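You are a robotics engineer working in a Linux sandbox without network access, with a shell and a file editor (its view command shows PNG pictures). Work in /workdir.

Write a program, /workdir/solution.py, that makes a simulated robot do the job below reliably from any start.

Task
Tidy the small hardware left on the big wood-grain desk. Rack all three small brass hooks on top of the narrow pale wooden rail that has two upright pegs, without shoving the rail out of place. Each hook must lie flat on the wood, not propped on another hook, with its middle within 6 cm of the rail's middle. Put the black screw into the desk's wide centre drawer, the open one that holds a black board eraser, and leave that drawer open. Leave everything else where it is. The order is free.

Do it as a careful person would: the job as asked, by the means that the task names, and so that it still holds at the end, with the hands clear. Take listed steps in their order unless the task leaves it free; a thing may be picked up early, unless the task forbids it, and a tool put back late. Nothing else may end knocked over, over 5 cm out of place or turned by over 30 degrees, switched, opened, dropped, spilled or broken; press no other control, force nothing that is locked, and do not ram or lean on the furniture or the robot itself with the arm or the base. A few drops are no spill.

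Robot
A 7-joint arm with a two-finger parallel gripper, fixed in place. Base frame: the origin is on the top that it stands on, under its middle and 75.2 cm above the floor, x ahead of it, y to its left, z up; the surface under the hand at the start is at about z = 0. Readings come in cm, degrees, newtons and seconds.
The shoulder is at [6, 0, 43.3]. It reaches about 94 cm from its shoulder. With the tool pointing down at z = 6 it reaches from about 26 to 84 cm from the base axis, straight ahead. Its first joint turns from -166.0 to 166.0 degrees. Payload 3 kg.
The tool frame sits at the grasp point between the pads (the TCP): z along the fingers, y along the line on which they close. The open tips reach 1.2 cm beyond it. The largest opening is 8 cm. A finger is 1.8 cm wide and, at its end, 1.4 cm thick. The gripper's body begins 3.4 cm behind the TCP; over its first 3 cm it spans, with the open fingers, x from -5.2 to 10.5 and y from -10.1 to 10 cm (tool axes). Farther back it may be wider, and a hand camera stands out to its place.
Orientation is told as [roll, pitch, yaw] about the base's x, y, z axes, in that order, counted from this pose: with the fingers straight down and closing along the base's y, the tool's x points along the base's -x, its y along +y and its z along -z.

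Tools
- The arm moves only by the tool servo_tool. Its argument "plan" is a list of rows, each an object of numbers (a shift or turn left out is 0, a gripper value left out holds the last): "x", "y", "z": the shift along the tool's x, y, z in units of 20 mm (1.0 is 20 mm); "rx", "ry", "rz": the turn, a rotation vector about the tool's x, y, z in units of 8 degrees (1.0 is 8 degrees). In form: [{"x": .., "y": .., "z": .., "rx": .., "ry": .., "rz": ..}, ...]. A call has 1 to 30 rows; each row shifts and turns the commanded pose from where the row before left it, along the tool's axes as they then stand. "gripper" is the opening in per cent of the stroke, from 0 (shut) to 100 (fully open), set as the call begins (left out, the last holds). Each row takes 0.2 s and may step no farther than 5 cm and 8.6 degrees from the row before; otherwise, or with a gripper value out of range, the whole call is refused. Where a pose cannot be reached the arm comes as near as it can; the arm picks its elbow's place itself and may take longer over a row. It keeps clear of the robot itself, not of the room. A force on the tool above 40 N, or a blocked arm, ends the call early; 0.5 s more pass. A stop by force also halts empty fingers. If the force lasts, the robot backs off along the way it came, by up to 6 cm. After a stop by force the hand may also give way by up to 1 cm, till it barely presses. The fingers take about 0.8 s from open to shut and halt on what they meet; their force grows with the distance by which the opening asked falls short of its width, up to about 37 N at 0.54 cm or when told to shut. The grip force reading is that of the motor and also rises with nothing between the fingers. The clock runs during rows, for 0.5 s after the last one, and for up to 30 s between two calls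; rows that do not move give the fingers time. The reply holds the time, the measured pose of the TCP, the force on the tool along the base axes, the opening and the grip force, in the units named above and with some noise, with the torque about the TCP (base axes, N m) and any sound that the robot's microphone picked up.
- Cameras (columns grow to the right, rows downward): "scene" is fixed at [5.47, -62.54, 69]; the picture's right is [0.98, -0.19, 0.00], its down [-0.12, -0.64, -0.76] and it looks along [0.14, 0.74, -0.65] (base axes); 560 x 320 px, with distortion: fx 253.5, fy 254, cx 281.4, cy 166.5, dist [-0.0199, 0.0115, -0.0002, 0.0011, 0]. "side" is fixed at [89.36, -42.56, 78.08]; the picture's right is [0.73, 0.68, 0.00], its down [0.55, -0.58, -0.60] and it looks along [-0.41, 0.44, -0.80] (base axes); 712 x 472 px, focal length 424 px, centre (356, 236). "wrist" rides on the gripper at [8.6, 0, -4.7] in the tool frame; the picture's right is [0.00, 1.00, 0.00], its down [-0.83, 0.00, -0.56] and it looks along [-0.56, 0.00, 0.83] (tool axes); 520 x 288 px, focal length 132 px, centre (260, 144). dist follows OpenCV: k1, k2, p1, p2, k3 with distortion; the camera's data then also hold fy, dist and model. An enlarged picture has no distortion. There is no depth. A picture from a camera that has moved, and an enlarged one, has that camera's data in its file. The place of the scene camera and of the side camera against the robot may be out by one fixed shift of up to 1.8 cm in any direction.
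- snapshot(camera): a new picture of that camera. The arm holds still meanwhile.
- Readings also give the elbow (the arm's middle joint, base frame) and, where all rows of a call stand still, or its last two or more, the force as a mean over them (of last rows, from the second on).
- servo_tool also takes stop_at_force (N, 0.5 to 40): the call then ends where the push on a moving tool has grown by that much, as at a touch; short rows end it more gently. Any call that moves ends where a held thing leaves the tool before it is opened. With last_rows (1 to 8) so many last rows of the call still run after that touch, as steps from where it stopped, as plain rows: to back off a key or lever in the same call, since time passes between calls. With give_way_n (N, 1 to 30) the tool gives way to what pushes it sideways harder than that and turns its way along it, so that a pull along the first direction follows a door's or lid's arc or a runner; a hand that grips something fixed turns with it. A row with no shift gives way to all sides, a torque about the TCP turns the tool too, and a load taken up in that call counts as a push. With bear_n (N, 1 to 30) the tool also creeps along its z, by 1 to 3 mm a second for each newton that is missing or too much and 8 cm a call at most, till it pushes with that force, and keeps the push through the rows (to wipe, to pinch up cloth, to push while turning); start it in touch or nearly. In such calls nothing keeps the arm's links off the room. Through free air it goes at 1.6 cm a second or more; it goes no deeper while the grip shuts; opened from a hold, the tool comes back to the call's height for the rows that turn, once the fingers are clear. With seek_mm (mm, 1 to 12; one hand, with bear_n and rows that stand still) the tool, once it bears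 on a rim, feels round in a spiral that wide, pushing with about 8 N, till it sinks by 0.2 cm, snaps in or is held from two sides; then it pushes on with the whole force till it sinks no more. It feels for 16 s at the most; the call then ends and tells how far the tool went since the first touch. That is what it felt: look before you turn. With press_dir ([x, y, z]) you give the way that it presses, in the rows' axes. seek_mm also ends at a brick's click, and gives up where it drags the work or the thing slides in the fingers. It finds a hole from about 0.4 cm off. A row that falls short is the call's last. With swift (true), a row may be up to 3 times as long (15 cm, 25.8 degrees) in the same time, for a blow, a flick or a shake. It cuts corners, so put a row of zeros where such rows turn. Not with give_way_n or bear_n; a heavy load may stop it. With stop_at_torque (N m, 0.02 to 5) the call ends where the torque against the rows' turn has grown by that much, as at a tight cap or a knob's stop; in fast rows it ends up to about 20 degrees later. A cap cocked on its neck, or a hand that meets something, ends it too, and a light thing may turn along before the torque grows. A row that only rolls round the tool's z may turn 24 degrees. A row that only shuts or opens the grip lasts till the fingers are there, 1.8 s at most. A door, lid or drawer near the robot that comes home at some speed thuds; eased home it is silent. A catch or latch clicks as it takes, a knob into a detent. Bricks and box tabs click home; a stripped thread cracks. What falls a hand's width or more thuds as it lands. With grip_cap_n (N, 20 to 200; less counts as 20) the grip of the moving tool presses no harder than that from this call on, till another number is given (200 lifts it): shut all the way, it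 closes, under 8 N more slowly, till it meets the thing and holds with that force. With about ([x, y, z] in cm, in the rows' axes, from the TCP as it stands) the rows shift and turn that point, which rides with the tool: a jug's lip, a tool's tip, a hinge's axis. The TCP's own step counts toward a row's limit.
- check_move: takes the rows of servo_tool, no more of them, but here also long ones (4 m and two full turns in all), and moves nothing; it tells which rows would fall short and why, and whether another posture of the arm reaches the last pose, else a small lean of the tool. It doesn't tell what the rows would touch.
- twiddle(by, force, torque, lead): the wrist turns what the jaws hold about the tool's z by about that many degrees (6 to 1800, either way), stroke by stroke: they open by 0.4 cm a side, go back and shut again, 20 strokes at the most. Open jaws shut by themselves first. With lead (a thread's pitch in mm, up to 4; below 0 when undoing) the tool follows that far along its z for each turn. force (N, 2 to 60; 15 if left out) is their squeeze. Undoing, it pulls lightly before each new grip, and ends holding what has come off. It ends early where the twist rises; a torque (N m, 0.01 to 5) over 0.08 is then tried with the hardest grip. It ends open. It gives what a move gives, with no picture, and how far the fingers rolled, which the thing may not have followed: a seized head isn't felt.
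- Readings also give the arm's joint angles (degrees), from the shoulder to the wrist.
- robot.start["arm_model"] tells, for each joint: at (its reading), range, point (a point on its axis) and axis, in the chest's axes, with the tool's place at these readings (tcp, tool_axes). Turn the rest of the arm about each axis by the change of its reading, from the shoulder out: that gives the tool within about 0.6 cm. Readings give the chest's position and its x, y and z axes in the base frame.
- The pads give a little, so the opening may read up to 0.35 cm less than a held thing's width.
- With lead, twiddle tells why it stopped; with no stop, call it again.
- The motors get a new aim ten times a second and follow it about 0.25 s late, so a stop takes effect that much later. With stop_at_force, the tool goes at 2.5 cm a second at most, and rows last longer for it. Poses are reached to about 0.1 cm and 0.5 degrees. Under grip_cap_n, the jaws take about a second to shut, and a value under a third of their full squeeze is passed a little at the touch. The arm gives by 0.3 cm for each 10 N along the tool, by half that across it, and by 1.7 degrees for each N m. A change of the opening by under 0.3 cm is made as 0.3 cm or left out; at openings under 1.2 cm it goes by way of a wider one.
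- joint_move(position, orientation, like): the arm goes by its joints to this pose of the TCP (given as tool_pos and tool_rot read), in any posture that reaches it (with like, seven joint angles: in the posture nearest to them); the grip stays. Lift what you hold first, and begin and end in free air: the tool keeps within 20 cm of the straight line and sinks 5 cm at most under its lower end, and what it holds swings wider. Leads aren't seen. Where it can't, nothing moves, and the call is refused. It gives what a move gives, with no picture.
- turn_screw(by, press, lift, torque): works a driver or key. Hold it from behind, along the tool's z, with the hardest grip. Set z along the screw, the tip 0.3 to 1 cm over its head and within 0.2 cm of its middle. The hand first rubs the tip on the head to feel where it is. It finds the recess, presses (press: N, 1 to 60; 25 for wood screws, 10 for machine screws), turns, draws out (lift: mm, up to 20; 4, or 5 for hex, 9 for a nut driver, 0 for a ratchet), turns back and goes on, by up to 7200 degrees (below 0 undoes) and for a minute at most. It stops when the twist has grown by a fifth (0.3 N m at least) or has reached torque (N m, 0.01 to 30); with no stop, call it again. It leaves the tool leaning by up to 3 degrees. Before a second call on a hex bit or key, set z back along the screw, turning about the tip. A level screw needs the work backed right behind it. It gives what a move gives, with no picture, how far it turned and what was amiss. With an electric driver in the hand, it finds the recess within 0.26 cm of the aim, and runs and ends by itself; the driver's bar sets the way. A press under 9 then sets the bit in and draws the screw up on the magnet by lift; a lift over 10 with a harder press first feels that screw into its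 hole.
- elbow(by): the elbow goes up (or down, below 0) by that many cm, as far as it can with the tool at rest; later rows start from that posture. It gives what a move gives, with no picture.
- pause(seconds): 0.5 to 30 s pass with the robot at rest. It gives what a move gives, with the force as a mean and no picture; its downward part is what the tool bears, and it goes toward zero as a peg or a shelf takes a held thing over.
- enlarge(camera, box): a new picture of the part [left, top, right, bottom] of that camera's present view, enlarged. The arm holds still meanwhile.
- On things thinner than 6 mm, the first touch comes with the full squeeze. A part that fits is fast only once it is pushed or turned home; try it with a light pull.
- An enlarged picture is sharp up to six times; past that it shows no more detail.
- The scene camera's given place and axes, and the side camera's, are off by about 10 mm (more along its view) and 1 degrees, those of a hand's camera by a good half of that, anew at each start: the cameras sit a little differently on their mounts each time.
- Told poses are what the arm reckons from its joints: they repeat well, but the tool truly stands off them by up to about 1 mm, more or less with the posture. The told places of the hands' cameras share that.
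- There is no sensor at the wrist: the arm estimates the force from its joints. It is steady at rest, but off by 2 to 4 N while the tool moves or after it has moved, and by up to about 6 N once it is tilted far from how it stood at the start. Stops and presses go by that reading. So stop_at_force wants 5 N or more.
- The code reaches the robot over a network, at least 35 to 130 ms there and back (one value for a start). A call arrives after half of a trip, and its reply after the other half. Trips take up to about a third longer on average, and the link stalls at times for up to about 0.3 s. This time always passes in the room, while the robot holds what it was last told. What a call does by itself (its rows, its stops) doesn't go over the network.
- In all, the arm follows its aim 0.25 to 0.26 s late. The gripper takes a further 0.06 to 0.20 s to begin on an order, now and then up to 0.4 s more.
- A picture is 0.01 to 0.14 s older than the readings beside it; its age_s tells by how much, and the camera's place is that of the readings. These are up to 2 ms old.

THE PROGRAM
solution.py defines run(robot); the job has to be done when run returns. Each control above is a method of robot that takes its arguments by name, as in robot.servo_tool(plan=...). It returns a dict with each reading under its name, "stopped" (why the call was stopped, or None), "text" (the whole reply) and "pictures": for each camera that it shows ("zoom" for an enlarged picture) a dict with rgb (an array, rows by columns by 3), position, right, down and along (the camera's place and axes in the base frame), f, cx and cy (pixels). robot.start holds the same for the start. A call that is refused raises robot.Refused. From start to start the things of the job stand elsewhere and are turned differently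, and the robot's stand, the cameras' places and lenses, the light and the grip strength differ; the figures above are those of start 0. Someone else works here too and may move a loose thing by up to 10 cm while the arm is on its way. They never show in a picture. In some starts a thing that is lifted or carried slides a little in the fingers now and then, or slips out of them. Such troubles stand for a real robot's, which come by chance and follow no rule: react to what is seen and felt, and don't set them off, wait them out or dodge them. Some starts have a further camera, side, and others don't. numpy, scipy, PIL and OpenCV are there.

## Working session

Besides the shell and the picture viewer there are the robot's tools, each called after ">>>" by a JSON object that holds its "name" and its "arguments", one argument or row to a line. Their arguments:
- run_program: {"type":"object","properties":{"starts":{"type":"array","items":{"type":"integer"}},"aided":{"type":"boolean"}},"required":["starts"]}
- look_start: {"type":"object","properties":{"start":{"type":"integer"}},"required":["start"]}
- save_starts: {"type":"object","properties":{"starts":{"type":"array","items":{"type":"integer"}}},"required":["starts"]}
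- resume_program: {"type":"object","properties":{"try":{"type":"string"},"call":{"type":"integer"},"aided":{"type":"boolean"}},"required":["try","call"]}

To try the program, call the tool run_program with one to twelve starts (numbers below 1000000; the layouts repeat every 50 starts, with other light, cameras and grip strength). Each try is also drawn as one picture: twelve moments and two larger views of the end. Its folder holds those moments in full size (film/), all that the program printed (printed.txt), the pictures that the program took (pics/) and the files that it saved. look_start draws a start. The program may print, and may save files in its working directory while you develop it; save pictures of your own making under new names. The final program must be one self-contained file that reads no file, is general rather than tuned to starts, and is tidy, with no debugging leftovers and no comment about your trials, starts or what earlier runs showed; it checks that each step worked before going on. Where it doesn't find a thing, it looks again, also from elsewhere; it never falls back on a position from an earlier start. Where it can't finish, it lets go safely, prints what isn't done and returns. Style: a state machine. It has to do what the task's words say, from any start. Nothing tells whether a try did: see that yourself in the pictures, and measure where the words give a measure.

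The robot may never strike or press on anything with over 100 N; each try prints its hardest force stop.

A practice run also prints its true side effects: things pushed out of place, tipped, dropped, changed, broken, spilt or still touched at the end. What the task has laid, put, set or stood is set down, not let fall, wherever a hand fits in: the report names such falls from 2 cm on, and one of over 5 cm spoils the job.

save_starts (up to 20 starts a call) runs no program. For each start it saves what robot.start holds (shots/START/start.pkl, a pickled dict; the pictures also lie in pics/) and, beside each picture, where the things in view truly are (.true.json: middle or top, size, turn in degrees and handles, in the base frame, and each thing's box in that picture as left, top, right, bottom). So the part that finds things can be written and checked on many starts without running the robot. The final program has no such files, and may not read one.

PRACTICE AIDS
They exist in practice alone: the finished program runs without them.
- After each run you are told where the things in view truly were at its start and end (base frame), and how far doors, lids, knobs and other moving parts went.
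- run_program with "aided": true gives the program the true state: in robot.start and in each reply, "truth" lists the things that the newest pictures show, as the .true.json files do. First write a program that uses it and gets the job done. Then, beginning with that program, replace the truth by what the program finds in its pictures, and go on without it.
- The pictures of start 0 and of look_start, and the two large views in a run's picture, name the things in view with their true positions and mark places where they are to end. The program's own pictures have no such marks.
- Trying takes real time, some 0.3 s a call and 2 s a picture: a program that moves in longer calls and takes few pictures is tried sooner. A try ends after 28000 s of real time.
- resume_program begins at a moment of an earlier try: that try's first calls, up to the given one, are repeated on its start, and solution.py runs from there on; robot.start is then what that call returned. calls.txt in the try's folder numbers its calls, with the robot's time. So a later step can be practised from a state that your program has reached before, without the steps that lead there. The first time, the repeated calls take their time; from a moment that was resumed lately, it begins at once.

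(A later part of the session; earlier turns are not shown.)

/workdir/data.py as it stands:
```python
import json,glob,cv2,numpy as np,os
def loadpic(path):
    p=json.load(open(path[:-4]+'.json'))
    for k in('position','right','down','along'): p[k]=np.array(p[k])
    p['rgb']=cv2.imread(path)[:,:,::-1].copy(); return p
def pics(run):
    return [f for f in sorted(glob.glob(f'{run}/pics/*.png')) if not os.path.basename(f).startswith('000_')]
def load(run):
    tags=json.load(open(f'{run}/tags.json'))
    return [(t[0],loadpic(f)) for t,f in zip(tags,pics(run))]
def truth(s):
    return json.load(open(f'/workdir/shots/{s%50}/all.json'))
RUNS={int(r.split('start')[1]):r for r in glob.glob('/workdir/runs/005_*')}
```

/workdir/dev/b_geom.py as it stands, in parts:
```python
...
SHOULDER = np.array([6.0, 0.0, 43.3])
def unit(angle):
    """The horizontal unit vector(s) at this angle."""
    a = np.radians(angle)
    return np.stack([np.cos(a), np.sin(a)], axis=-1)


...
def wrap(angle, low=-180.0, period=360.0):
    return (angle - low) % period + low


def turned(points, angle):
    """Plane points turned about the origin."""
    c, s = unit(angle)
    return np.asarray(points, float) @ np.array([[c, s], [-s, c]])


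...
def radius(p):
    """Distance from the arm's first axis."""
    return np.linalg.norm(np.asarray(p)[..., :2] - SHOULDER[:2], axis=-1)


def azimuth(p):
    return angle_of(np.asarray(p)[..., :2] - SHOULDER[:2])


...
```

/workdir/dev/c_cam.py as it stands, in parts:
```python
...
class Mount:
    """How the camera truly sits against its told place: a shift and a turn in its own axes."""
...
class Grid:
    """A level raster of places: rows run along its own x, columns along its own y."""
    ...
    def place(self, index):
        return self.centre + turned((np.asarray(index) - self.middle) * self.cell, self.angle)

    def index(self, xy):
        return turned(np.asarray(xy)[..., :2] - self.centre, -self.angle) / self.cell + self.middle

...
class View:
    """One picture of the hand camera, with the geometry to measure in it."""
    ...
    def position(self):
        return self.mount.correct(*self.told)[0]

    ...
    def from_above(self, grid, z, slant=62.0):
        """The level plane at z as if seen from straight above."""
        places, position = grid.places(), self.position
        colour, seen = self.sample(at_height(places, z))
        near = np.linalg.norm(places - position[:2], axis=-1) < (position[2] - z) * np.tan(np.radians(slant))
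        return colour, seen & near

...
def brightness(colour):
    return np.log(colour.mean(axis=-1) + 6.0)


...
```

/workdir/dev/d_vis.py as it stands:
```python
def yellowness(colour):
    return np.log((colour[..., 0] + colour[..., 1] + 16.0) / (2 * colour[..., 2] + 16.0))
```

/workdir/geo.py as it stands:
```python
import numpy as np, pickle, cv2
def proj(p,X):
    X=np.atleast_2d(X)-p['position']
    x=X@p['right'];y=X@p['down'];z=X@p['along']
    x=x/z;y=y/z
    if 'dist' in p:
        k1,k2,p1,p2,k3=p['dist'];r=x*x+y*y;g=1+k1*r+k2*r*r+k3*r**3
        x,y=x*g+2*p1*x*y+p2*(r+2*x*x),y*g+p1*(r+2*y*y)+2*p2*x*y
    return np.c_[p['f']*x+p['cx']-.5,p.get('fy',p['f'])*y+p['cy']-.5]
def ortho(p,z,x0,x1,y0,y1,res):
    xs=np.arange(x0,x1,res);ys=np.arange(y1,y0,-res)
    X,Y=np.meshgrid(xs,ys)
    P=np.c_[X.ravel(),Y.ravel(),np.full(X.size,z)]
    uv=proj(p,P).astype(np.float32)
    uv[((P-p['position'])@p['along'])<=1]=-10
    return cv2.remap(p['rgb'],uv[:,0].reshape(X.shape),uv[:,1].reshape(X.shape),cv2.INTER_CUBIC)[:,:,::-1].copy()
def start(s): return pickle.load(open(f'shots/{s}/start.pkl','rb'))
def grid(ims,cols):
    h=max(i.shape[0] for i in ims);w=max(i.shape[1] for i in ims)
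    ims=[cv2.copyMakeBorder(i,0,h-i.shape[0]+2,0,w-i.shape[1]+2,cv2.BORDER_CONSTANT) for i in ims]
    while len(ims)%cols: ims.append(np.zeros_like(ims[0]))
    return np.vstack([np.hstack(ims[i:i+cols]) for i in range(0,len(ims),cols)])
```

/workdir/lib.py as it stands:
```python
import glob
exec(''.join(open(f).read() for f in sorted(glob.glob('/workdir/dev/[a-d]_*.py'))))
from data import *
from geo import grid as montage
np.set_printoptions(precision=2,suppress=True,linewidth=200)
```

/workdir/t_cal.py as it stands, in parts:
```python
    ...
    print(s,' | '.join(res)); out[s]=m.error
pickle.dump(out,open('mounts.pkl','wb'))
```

View /workdir/view/m.png

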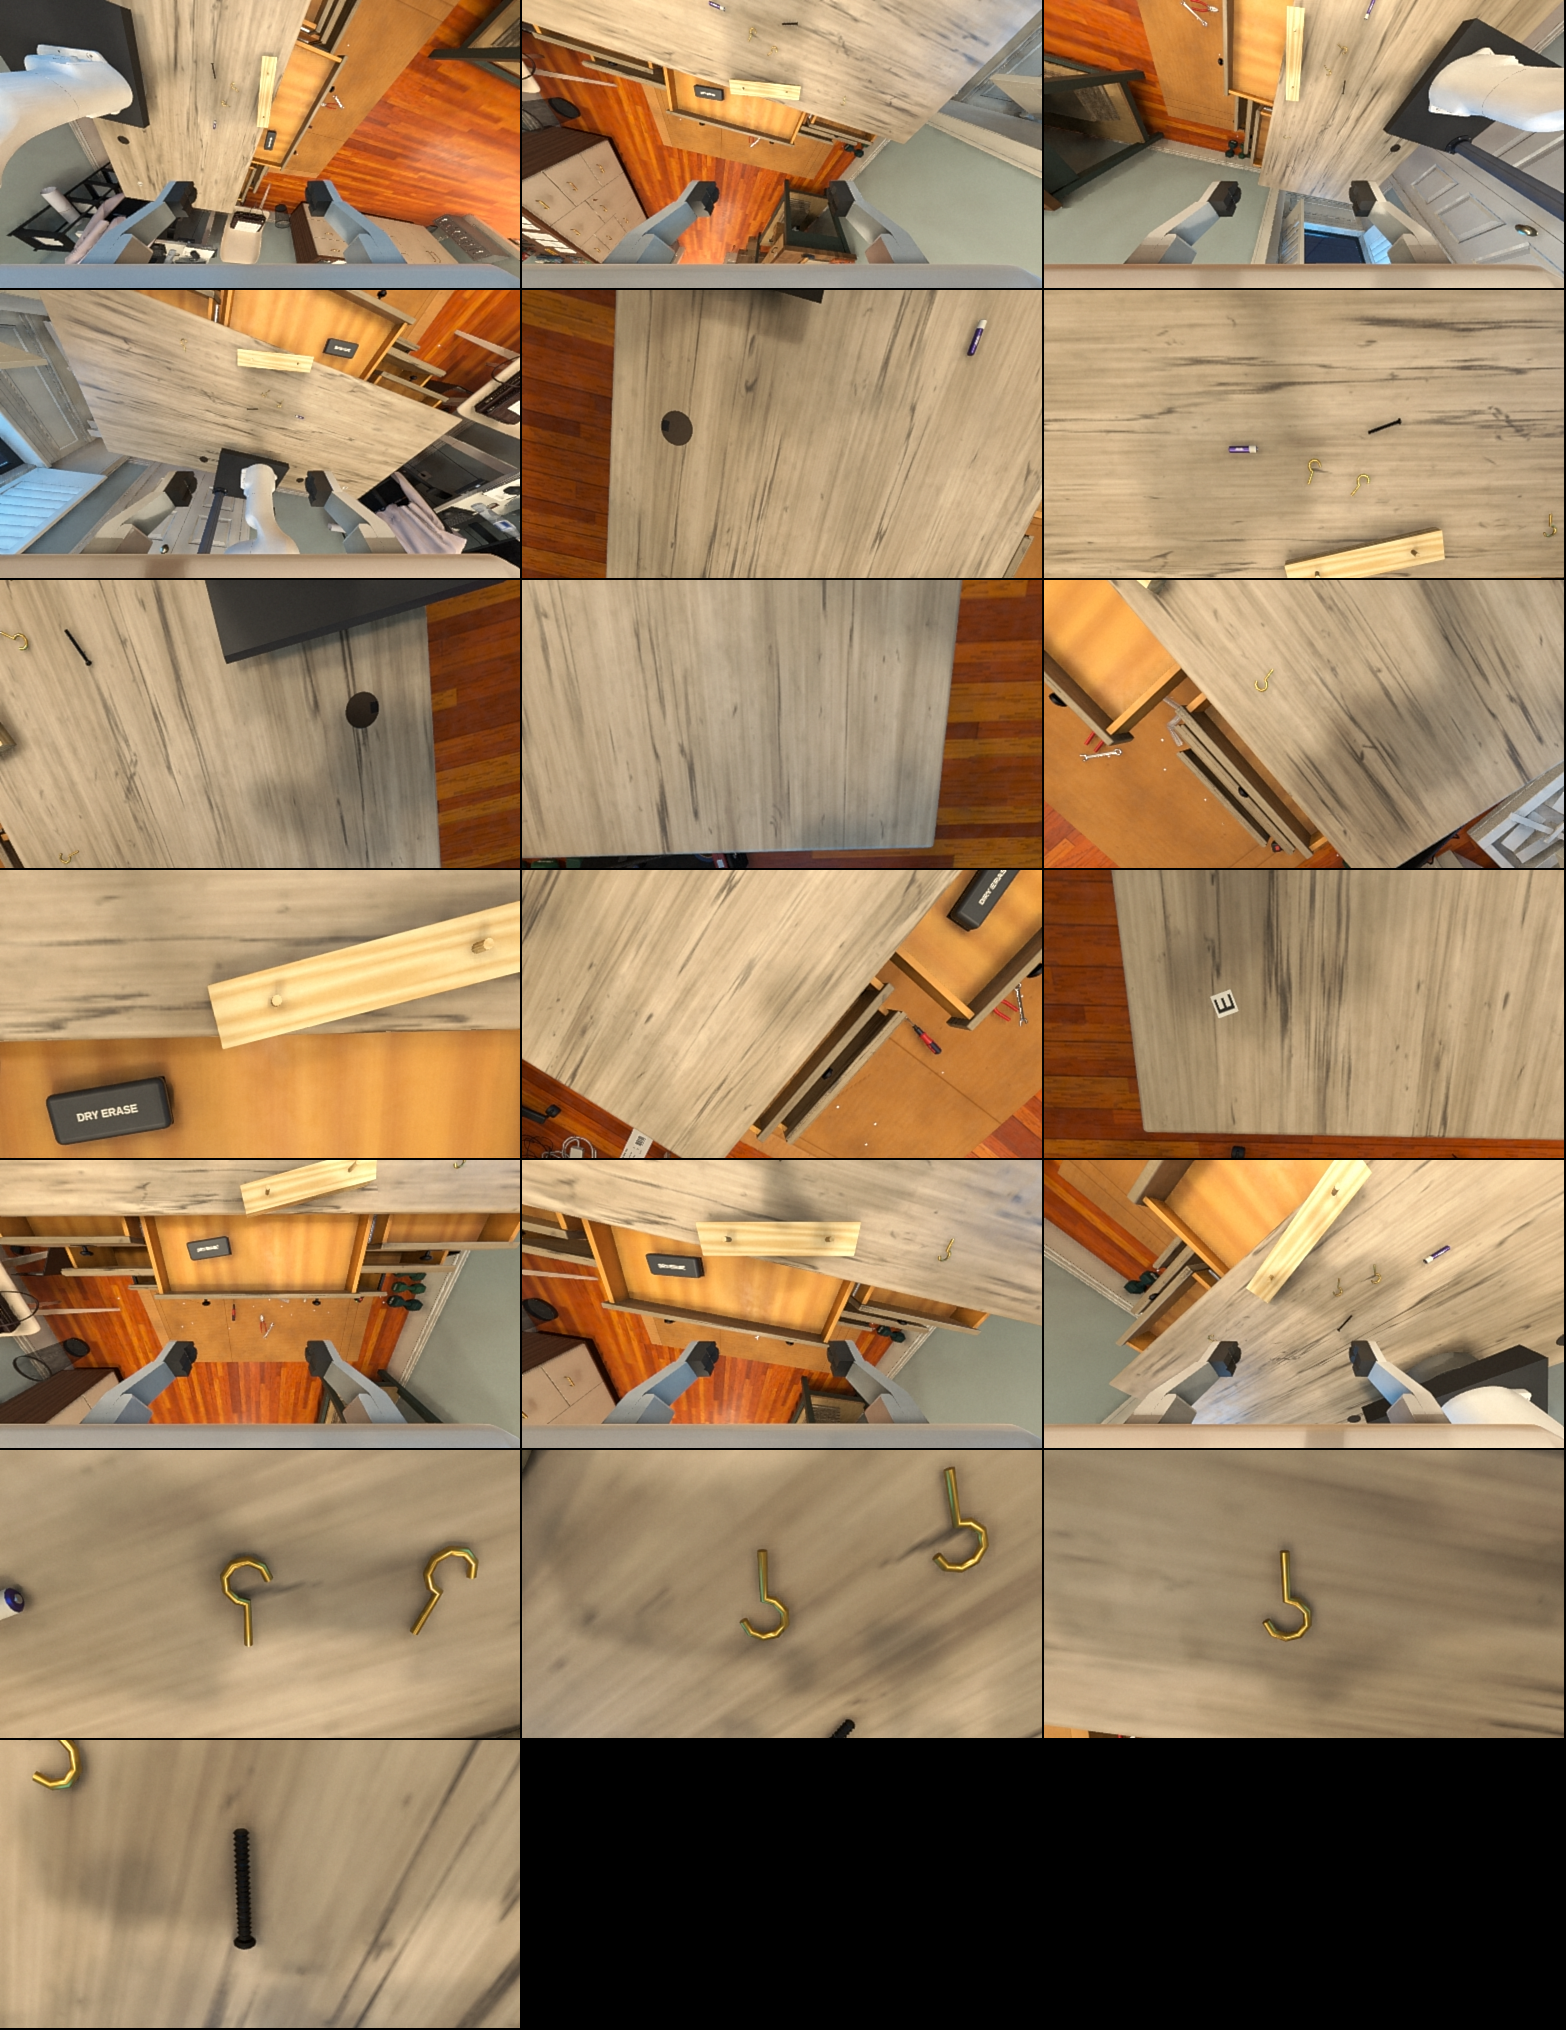

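```bash
cd /workdir; cat > t1.py <<'E'
from lib import *
import pickle
for s in range(40):
    tr=truth(s); d=[t for t in tr if 'top' in t][0];o=np.array(d['top'][:2]);out=wrap(d['yaw']-90)
    st=pickle.load(open(f'shots/{s}/start.pkl','rb'))
    er=[t for t in tr if t['name']=='board eraser']
    rl=[t for t in tr if t['name']=='dowel rail'][0]
    e=turned(np.array(er[0]['centre'][:2])-o,-out) if er else None
    print(s,'out %.0f'%out,'sh',turned(SHOULDER[:2]-o,-out).round(0),'hand',turned(np.array(st['tool_pos'][:2])-o,-out).round(0),'dr r %.0f az %.0f'%(radius(o),azimuth(o)),'er',e.round(0) if er else None, '%.0f'%wrap(er[0]['yaw']-out,0,180) if er else '', 'rail',turned(np.array(rl['centre'][:2])-o,-out).round(0),'%.0f'%wrap(rl['yaw']-out,0,180),'r%.0f'%radius(rl['centre']))
E
python t1.py
```

```text
0 out 0 sh [-59.   0.] hand [-14.  15.] dr r 59 az 0 er [  2. -14.] 98 rail [-9. 10.] 103 r51
1 out 0 sh [-54. -35.] hand [-47.  13.] dr r 64 az 33 er None  rail [-28.  -7.] 101 r38
2 out -45 sh [-31. -36.] hand [ 2. -1.] dr r 47 az 4 er [  2. -14.] 98 rail [-46.   5.] 138 r44
3 out 135 sh [-24.  46.] hand [ 2. 16.] dr r 52 az 73 er None  rail [-38. -11.] 146 r58
4 out 135 sh [-24.  51.] hand [2. 7.] dr r 56 az 71 er [  2. -14.] 98 rail [-36. -14.] 124 r66
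5 out 0 sh [-59. -30.] hand [-50.  14.] dr r 66 az 27 er None  rail [-26.  -1.] 48 r44
6 out -90 sh [-20. -29.] hand [-32.  18.] dr r 35 az -35 er None  rail [-34.  20.] 103 r51
7 out 90 sh [-25.  49.] hand [-53.  16.] dr r 55 az 27 er None  rail [-55.   0.] 98 r57
8 out 135 sh [-24.  46.] hand [-56.  11.] dr r 52 az 73 er None  rail [-40. -15.] 168 r63
9 out 135 sh [-24.  56.] hand [-41.   8.] dr r 61 az 68 er None  rail [-66.   4.] 144 r66
10 out 0 sh [-54. -15.] hand [-34.  31.] dr r 56 az 16 er None  rail [-38.  13.] 64 r32
11 out 135 sh [-24.  51.] hand [-1. 20.] dr r 56 az 71 er [  2. -14.] 98 rail [-64.  -5.] 148 r68
12 out 0 sh [-54. -55.] hand [-24. -22.] dr r 77 az 46 er [  2. -14.] 98 rail [-35. -20.] 94 r40
13 out 0 sh [-59. -30.] hand [-58.  10.] dr r 66 az 27 er None  rail [-30.   6.] 179 r46
14 out 45 sh [-16.  51.] hand [-27.  14.] dr r 53 az -28 er None  rail [-32.   2.] 61 r51
15 out 90 sh [-65.  34.] hand [-62. -16.] dr r 73 az 62 er None  rail [-60.   2.] 84 r33
16 out 135 sh [-24.  51.] hand [-25.   7.] dr r 56 az 71 er None  rail [-52.  -3.] 165 r60
17 out 90 sh [-20.  49.] hand [3. 4.] dr r 53 az 22 er [  2. -14.] 98 rail [-25.  -3.] 167 r53
18 out 90 sh [-20.  49.] hand [-15.  -1.] dr r 53 az 22 er [  2. -14.] 98 rail [-9. 12.] 99 r39
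19 out 90 sh [-25.  49.] hand [-45.   3.] dr r 55 az 27 er None  rail [-40. -11.] 25 r62
20 out 135 sh [-24.  46.] hand [-5.  9.] dr r 52 az 73 er [  2. -14.] 98 rail [-29.  -7.] 80 r53
21 out 135 sh [-24.  51.] hand [-63.  18.] dr r 56 az 71 er None  rail [-52.  -9.] 2 r66
22 out 90 sh [-20.  54.] hand [-38.   7.] dr r 58 az 20 er None  rail [-27.  20.] 170 r35
23 out 0 sh [-39. -40.] hand [-13.  -3.] dr r 56 az 46 er [  2. -14.] 98 rail [-39.  -1.] 0 r39
24 out 90 sh [-25.  54.] hand [-59.  25.] dr r 60 az 25 er None  rail [-42.   6.] 158 r51
25 out 90 sh [-20.  44.] hand [19. 10.] dr r 48 az 24 er None  rail [-38. -15.] 158 r62
26 out 135 sh [-24.  51.] hand [2. 8.] dr r 56 az 71 er [  2. -14.] 98 rail [-43.  -4.] 87 r58
27 out 135 sh [-24.  46.] hand [-12.   1.] dr r 52 az 73 er [  2. -14.] 98 rail [-56. -19.] 13 r73
28 out 90 sh [-35.  64.] hand [-42.  17.] dr r 73 az 29 er None  rail [-35.  13.] 92 r51
29 out 135 sh [-24.  51.] hand [-39.  11.] dr r 56 az 71 er None  rail [-26.   1.] 139 r50
30 out 90 sh [-25.  44.] hand [-22.  -6.] dr r 51 az 30 er [  2. -14.] 98 rail [-37. -17.] 49 r62
31 out 90 sh [-50.  29.] hand [-11.   8.] dr r 58 az 60 er [  2. -14.] 98 rail [-44. -17.] 146 r47
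32 out 135 sh [-24.  51.] hand [-54.  16.] dr r 56 az 71 er None  rail [-55. -22.] 54 r79
33 out -45 sh [-61. -46.] hand [-55.  -2.] dr r 76 az -8 er None  rail [-71.   3.] 120 r50
34 out 90 sh [-55.  54.] hand [-12.  47.] dr r 77 az 46 er None  rail [-29.   3.] 97 r57
35 out 135 sh [-24.  56.] hand [-41.  16.] dr r 61 az 68 er None  rail [-30.  -1.] 33 r57
36 out 0 sh [-59. -20.] hand [-35.  18.] dr r 62 az 19 er None  rail [-50.  26.] 172 r47
37 out 135 sh [-24.  56.] hand [-33.  -6.] dr r 61 az 68 er None  rail [-22.   0.] 90 r56
38 out 0 sh [-59.  20.] hand [-10.  25.] dr r 62 az -19 er None  rail [-37.  21.] 159 r22
39 out 135 sh [-29.  46.] hand [-54.   2.] dr r 54 az 78 er None  rail [-30.   1.] 159 r45
```

```bash
cd /workdir; cat > t2.py <<'E'
from lib import *
ims=[]
for s in sorted(RUNS):
    d=load(RUNS[s]); m=Mount(); vs=[View(p,m,8.0) for k,p in d if k=='over']
    g=Grid((30,0),(100,110),0.6)
    cs=[];ws=[]
    for v in vs:
        c,seen=v.from_above(g,0.0,slant=64); c[~seen]=np.nan; cs.append(c)
    c=np.nan_to_num(np.nanmedian(cs,axis=0))
    ims.append(np.clip(c,0,255).astype(np.uint8)[::-1,::-1])
cv2.imwrite('view/m.png',montage(ims,4)[:,:,::-1])
E
python t2.py 2>/dev/null
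```

```text
(no output)
```

View /workdir/view/m.png

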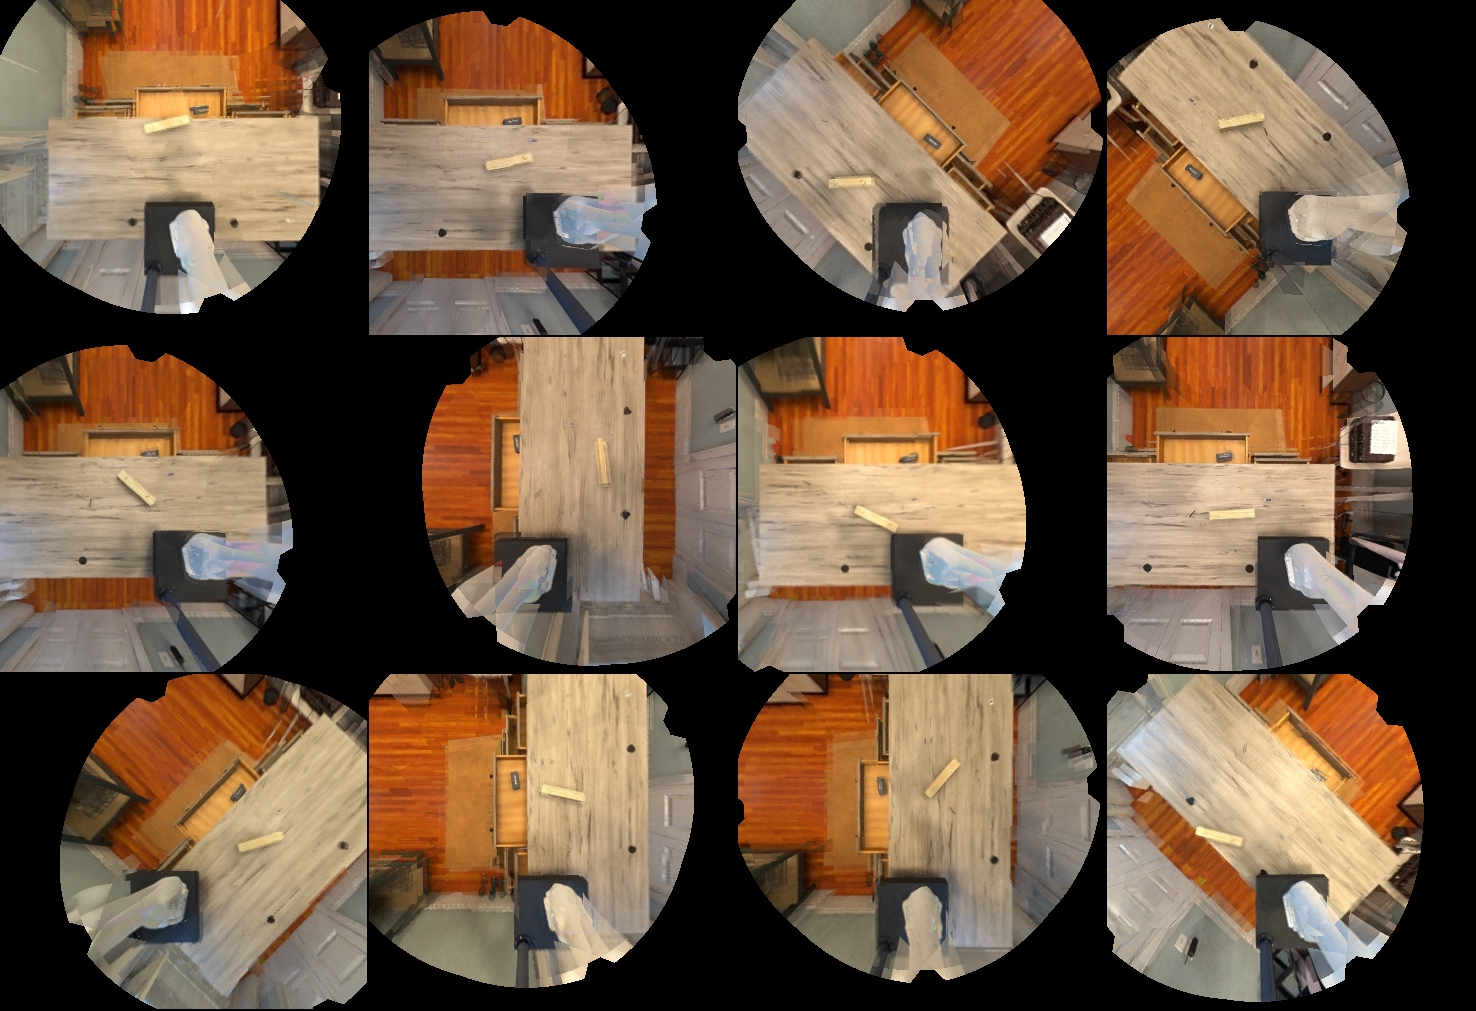

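```bash
cd /workdir; cat > t3.py <<'E'
from lib import *
def red(c): return np.log((c[...,0]+8)/(c[...,1]+8))
for s in sorted(RUNS):
    d=load(RUNS[s]); m=Mount(); vs=[View(p,m,8.0) for k,p in d if k=='over']
    tr=truth(s); dd=[t for t in tr if 'top' in t][0];o=np.array(dd['top'][:2]);out=wrap(dd['yaw']-90)
    rl=[t for t in tr if t['name']=='dowel rail'][0]
    txt=f'{s:2d}'
    for name,g,z in (('desk',Grid(o-35*unit(out),(25,40),1,out),0),('drw',Grid(o+7*unit(out)+10*unit(out+90),(3,12),1,out),-8.7),('card',Grid(o+45*unit(out),(10,25),1,out),-75),('rail',Grid(rl['centre'],(11,1),.5,rl['yaw']),3)):
        cs=[]
        for v in vs:
            c,seen=v.from_above(g,z,slant=64); cs.append(c[seen])
        c=np.concatenate(cs)
        if len(c)==0: continue
        txt+=f' | {name} y{np.percentile(yellowness(c),[10,90])} r{np.percentile(red(c),[10,90])} b{np.median(brightness(c)):.2f}'
    print(txt)
E
python t3.py 2>/dev/null
```

```text
 0 | desk y[0.26 0.34] r[0.12 0.16] b5.21 | drw y[0.68 0.81] r[0.23 0.34] b5.23 | card y[0.51 0.85] r[0.21 0.41] b5.08 | rail y[0.31 0.46] r[0.01 0.14] b5.41
 1 | desk y[0.15 0.24] r[0.09 0.14] b5.06 | drw y[0.67 0.83] r[0.31 0.37] b5.06 | card y[0.2  0.56] r[0.13 0.28] b5.18 | rail y[0.31 0.41] r[0.11 0.16] b5.30
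 2 | desk y[0.09 0.3 ] r[0.07 0.16] b5.08 | drw y[0.73 0.86] r[0.31 0.38] b5.10 | card y[0.43 0.94] r[0.26 0.45] b4.79 | rail y[0.34 0.46] r[0.12 0.17] b5.31
 3 | desk y[0.27 0.35] r[0.13 0.17] b5.11 | drw y[0.81 0.95] r[0.34 0.4 ] b4.94 | card y[0.46 0.99] r[0.25 0.46] b4.72 | rail y[0.37 0.48] r[0.1  0.16] b5.31
 5 | desk y[0.19 0.3 ] r[0.09 0.14] b5.10 | drw y[0.71 0.87] r[0.28 0.36] b5.06 | card y[0.24 0.34] r[0.11 0.15] b5.18 | rail y[0.3  0.39] r[0.06 0.12] b5.32
 7 | desk y[0.29 0.38] r[0.17 0.2 ] b5.10 | drw y[0.66 0.93] r[0.33 0.42] b5.07 | card y[0.31 0.35] r[0.17 0.2 ] b5.17 | rail y[0.41 0.54] r[0.18 0.23] b5.23
10 | desk y[0.17 0.36] r[0.07 0.18] b5.26 | drw y[0.62 0.8 ] r[0.2  0.33] b5.25 | card y[0.34 0.76] r[0.16 0.33] b5.26 | rail y[0.32 0.45] r[0.04 0.16] b5.40
12 | desk y[0.19 0.27] r[0.11 0.15] b5.23 | drw y[0.77 0.92] r[0.29 0.39] b5.13 | card y[0.2  0.81] r[0.14 0.37] b5.14 | rail y[0.26 0.41] r[0.02 0.15] b5.39
14 | desk y[0.26 0.34] r[0.1  0.13] b5.14 | drw y[0.75 0.9 ] r[0.28 0.35] b5.08 | card y[0.71 0.86] r[0.27 0.35] b5.08 | rail y[0.38 0.51] r[0.1  0.16] b5.26
17 | desk y[0.31 0.39] r[0.14 0.18] b5.19 | drw y[0.87 1.01] r[0.34 0.41] b5.07 | card y[0.53 1.06] r[0.27 0.46] b4.83 | rail y[0.34 0.45] r[0.06 0.12] b5.38
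30 | desk y[0.3 0.4] r[0.14 0.18] b5.06 | drw y[0.83 1.04] r[0.34 0.41] b5.03 | card y[0.75 0.93] r[0.32 0.41] b5.04 | rail y[0.45 0.59] r[0.16 0.21] b5.22
33 | desk y[0.24 0.32] r[0.08 0.14] b5.33 | drw y[0.6  0.94] r[0.14 0.35] b5.24 | card y[0.25 0.3 ] r[0.04 0.13] b5.43 | rail y[0.31 0.43] r[0.02 0.14] b5.40
```

```bash
cd /workdir; cat > t4.py <<'E'
from lib import *
import pickle
M=pickle.load(open('mounts.pkl','rb'))
ims=[]
for s in (0,2,17):
    d=load(RUNS[s]); m=Mount(); m.error=M[s]
    tr=truth(s); dd=[t for t in tr if 'top' in t][0];o=np.array(dd['top'][:2]);out=wrap(dd['yaw']-90)
    g=Grid(o+5*unit(out),(16,36),0.1,out)
    for k,p in d:
        if k in('drawer',) or (k=='over' and s==17):
            v=View(p,m,8.0); c,seen=v.from_above(g,-2.5,70); c[~seen]=0
            if seen.mean()<.5: continue
            print(s,k,turned(v.position[:2]-o,-out),v.position[2])
            im=np.clip(c,0,255).astype(np.uint8).copy()
            for x in range(-10,21,5):
                r=int(round(g.index(o+x*unit(out))[0])); im[r,:30]=(0,0,255); cv2.putText(im,str(x),(32,r+4),0,.4,(0,0,255))
            for y in (-28,28):
                cc=int(round(g.index(o+y*unit(out+90))[1])); im[:40,cc]=(0,0,255)
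            ims.append(im)
cv2.imwrite('view/m.png',montage(ims,2)[:,:,::-1])
E
python t4.py
```

```text
0 drawer [4.66 0.85] 35.164286864357486
2 drawer [4.64 0.4 ] 35.66304290728312
17 over [11.36  8.87] 55.85622467623704
17 over [-1.13 13.1 ] 55.69114005760208
17 over [-5.36  0.55] 55.826764564684744
17 over [ 7.12 -3.71] 55.84260475609139
17 drawer [3.49 0.12] 36.06639777564698
```

View /workdir/view/m.png

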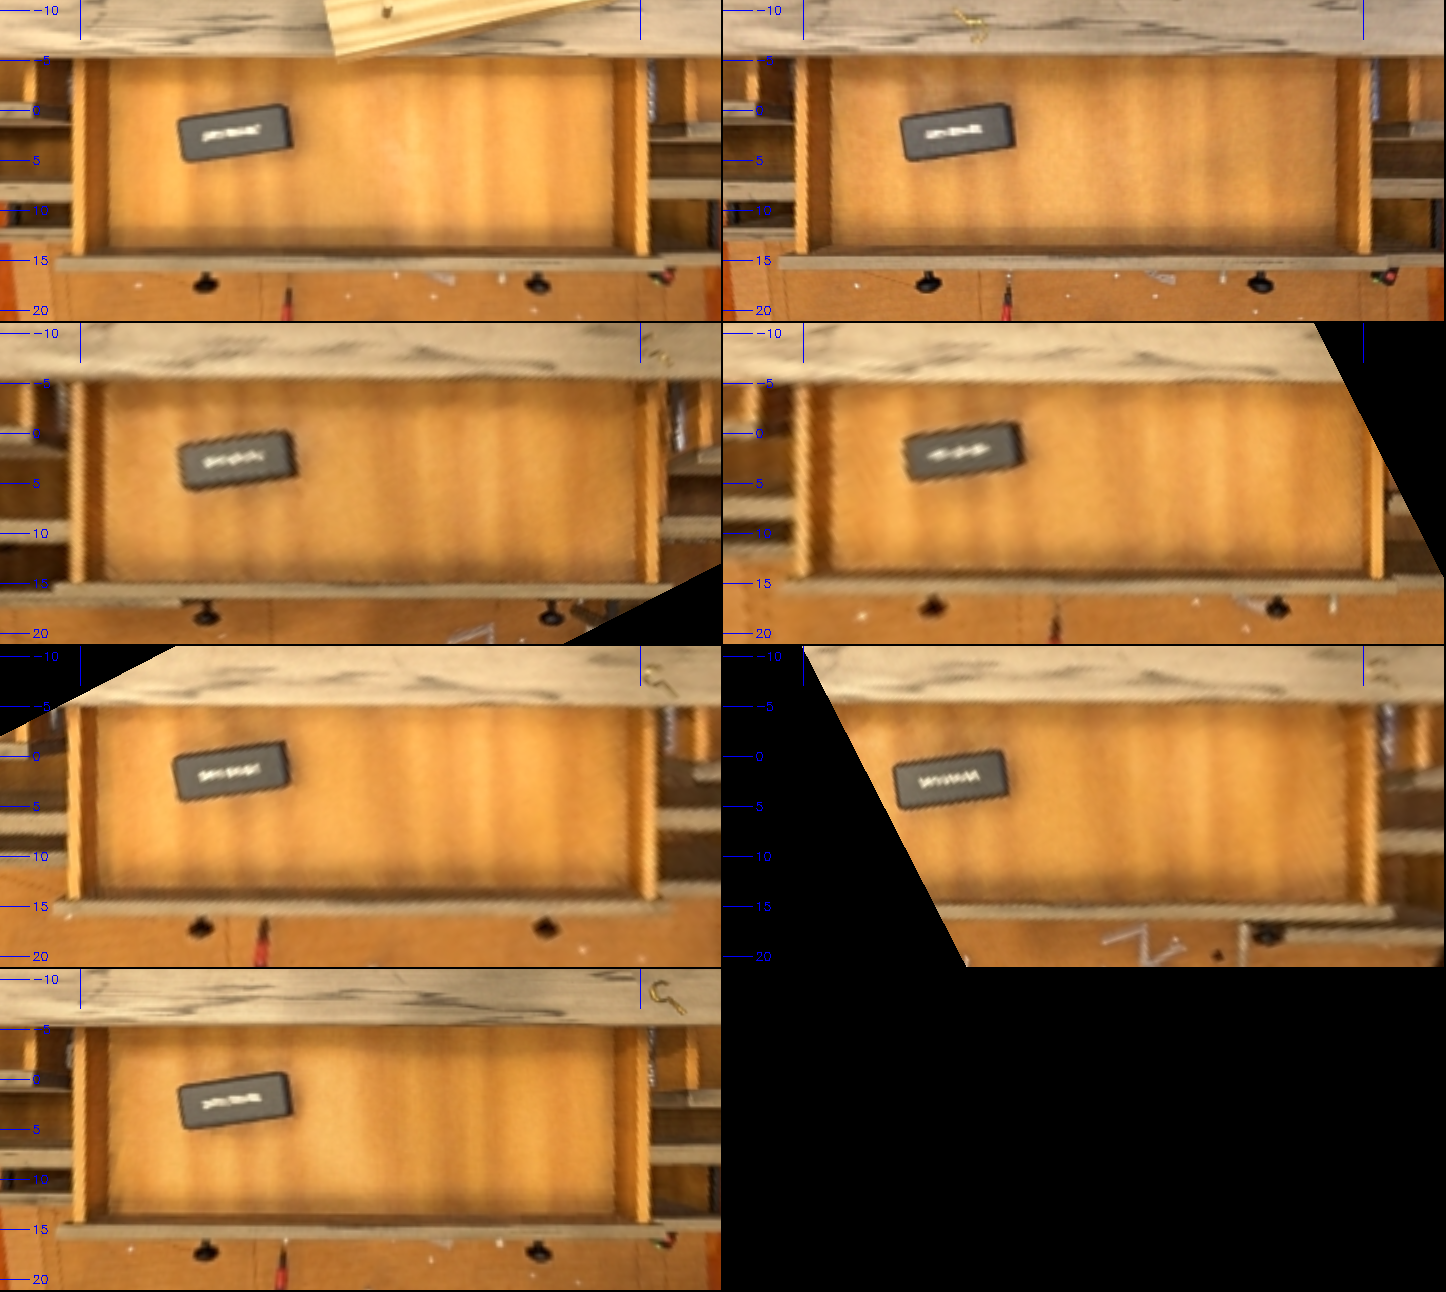

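```bash
cd /workdir; cat > t5.py <<'E'
from lib import *
import pickle
M=pickle.load(open('mounts.pkl','rb'))
# edge positions in the z=0 plane against camera position -> true x and z
for name in('front-outer','side-inner','desk'):
  A=[];B=[]
  for s in RUNS:
    d=load(RUNS[s]); m=Mount(); m.error=M[s]
    tr=truth(s); dd=[t for t in tr if 'top' in t][0];o=np.array(dd['top'][:2]);out=wrap(dd['yaw']-90)
    for k,p in d:
        v=View(p,m,8.0); cam=turned(v.position[:2]-o,-out); h=v.position[2]
        if name=='front-outer':
            if cam[0]>14: continue
            z0=-4;g=Grid(o+16.3*unit(out),(2.5,10),0.05,out); ax=0
        elif name=='desk':
            if cam[0]>-4: continue
            z0=0;g=Grid(o-5*unit(out)-15*unit(out+90)*0,(2,25),0.05,out); ax=0
        else: continue
        c,seen=v.from_above(g,z0,58)
        if seen.mean()<.99: continue
        pr=np.median(yellowness(c),axis=1); gr=np.gradient(ndimage.gaussian_filter1d(pr,2))
        if pr[-10:].mean()-pr.min()<.3: continue
        i=gr.argmax(); x=turned(g.place([i,g.middle[1]])-o,-out)[0]
        t=(x-cam[0])/(h-z0)   # x_true = x + t*(z0 - z)
        A.append([1,t]);B.append(x+t*z0)
  if A:
    A=np.array(A);B=np.array(B)
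    f=optimize.least_squares(lambda q:A@q-B,[0,0],loss='cauchy',f_scale=.2)
    print(name,len(B),'x,z',f.x,'res',np.percentile(abs(f.fun),[50,90]),'t range',A[:,1].min(),A[:,1].max())
E
python t5.py; cat > t6.py <<'E'
from lib import *
d=load(RUNS[0]); ims=[cv2.resize(d[i][1]['rgb'],None,fx=1.5,fy=1.5,interpolation=cv2.INTER_CUBIC) for i in (8,10)]
im=cv2.imread('start0/pics/000_side.png')[:,:,::-1]
import pickle
st=pickle.load(open('shots/0/start.pkl','rb')); im=st['pictures']['side']['rgb']
ims.append(cv2.resize(im[300:472,250:520],None,fx=3,fy=3,interpolation=cv2.INTER_CUBIC))
ims.append(cv2.resize(im[150:322,400:670],None,fx=3,fy=3,interpolation=cv2.INTER_CUBIC))
cv2.imwrite('view/m.png',montage(ims,2)[:,:,::-1])
E
python t6.py
```

```text
front-outer 49 x,z [16.46 -3.86] res [0.08 0.36] t range 0.08834709726798848 1.4417986760998551
desk 25 x,z [-5.08 -0.31] res [0.07 0.16] t range -0.019265186409490376 1.0829017039653759
```

View /workdir/view/m.png

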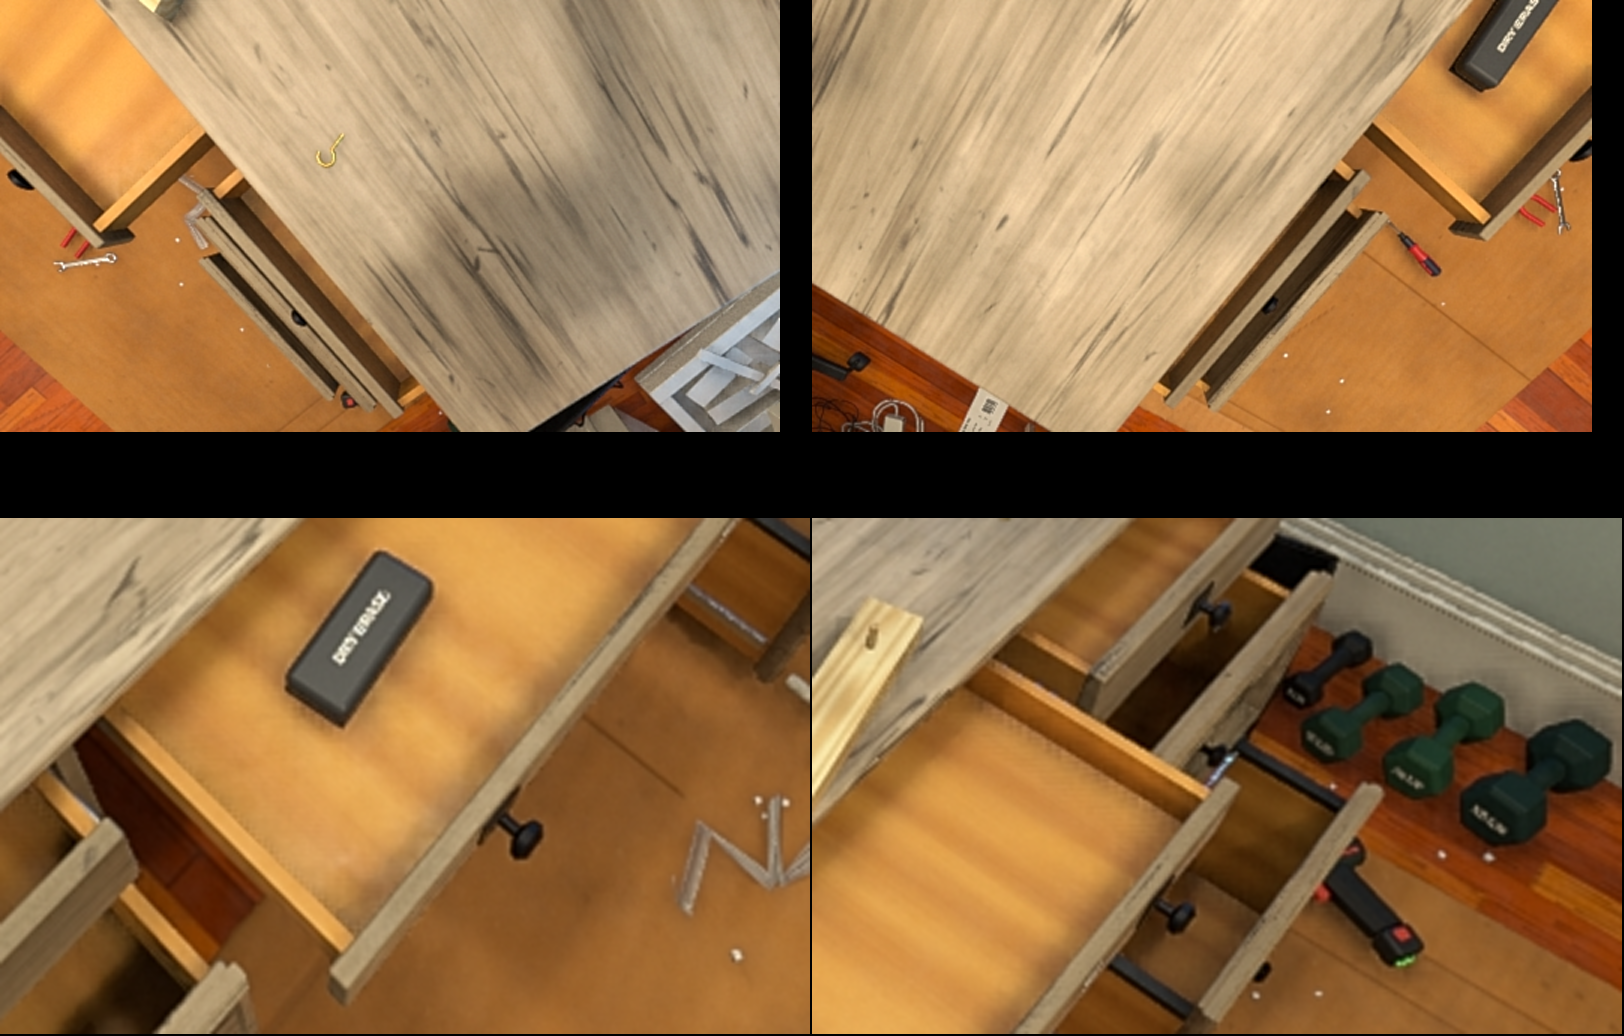

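```bash
cd /workdir; cat > t7.py <<'E'
from lib import *
import pickle
M=pickle.load(open('mounts.pkl','rb'))
ims=[];acc=[];accs=[]
for s in sorted(RUNS):
    d=load(RUNS[s]); m=Mount(); m.error=M[s]
    tr=[t for t in truth(s) if t['name'] in('cup hook','cabinet screw')]
    near=[View(p,m,8.0) for k,p in d if k in('cup hook','cabinet screw')]
    for t in tr:
        v=min(near,key=lambda v:np.linalg.norm(v.tool_position[:2]-t['centre'][:2]))
        g=Grid(t['centre'],(3,1.6),0.025,t['yaw'])
        c,seen=v.from_above(g,0.2 if 'hook' in t['name'] else 0.33)
        (acc if 'hook' in t['name'] else accs).append(c)
        ims.append(np.clip(c,0,255).astype(np.uint8))
a=np.mean(acc,0).astype(np.uint8);b=np.mean(accs,0).astype(np.uint8)
ims+= [a,b]
for im in ims:
    im[im.shape[0]//2,::6]=(0,0,255); im[::6,im.shape[1]//2]=(0,0,255)
cv2.imwrite('view/m.png',montage(ims,13)[:,:,::-1])
E
python t7.py
```

```text
(no output)
```

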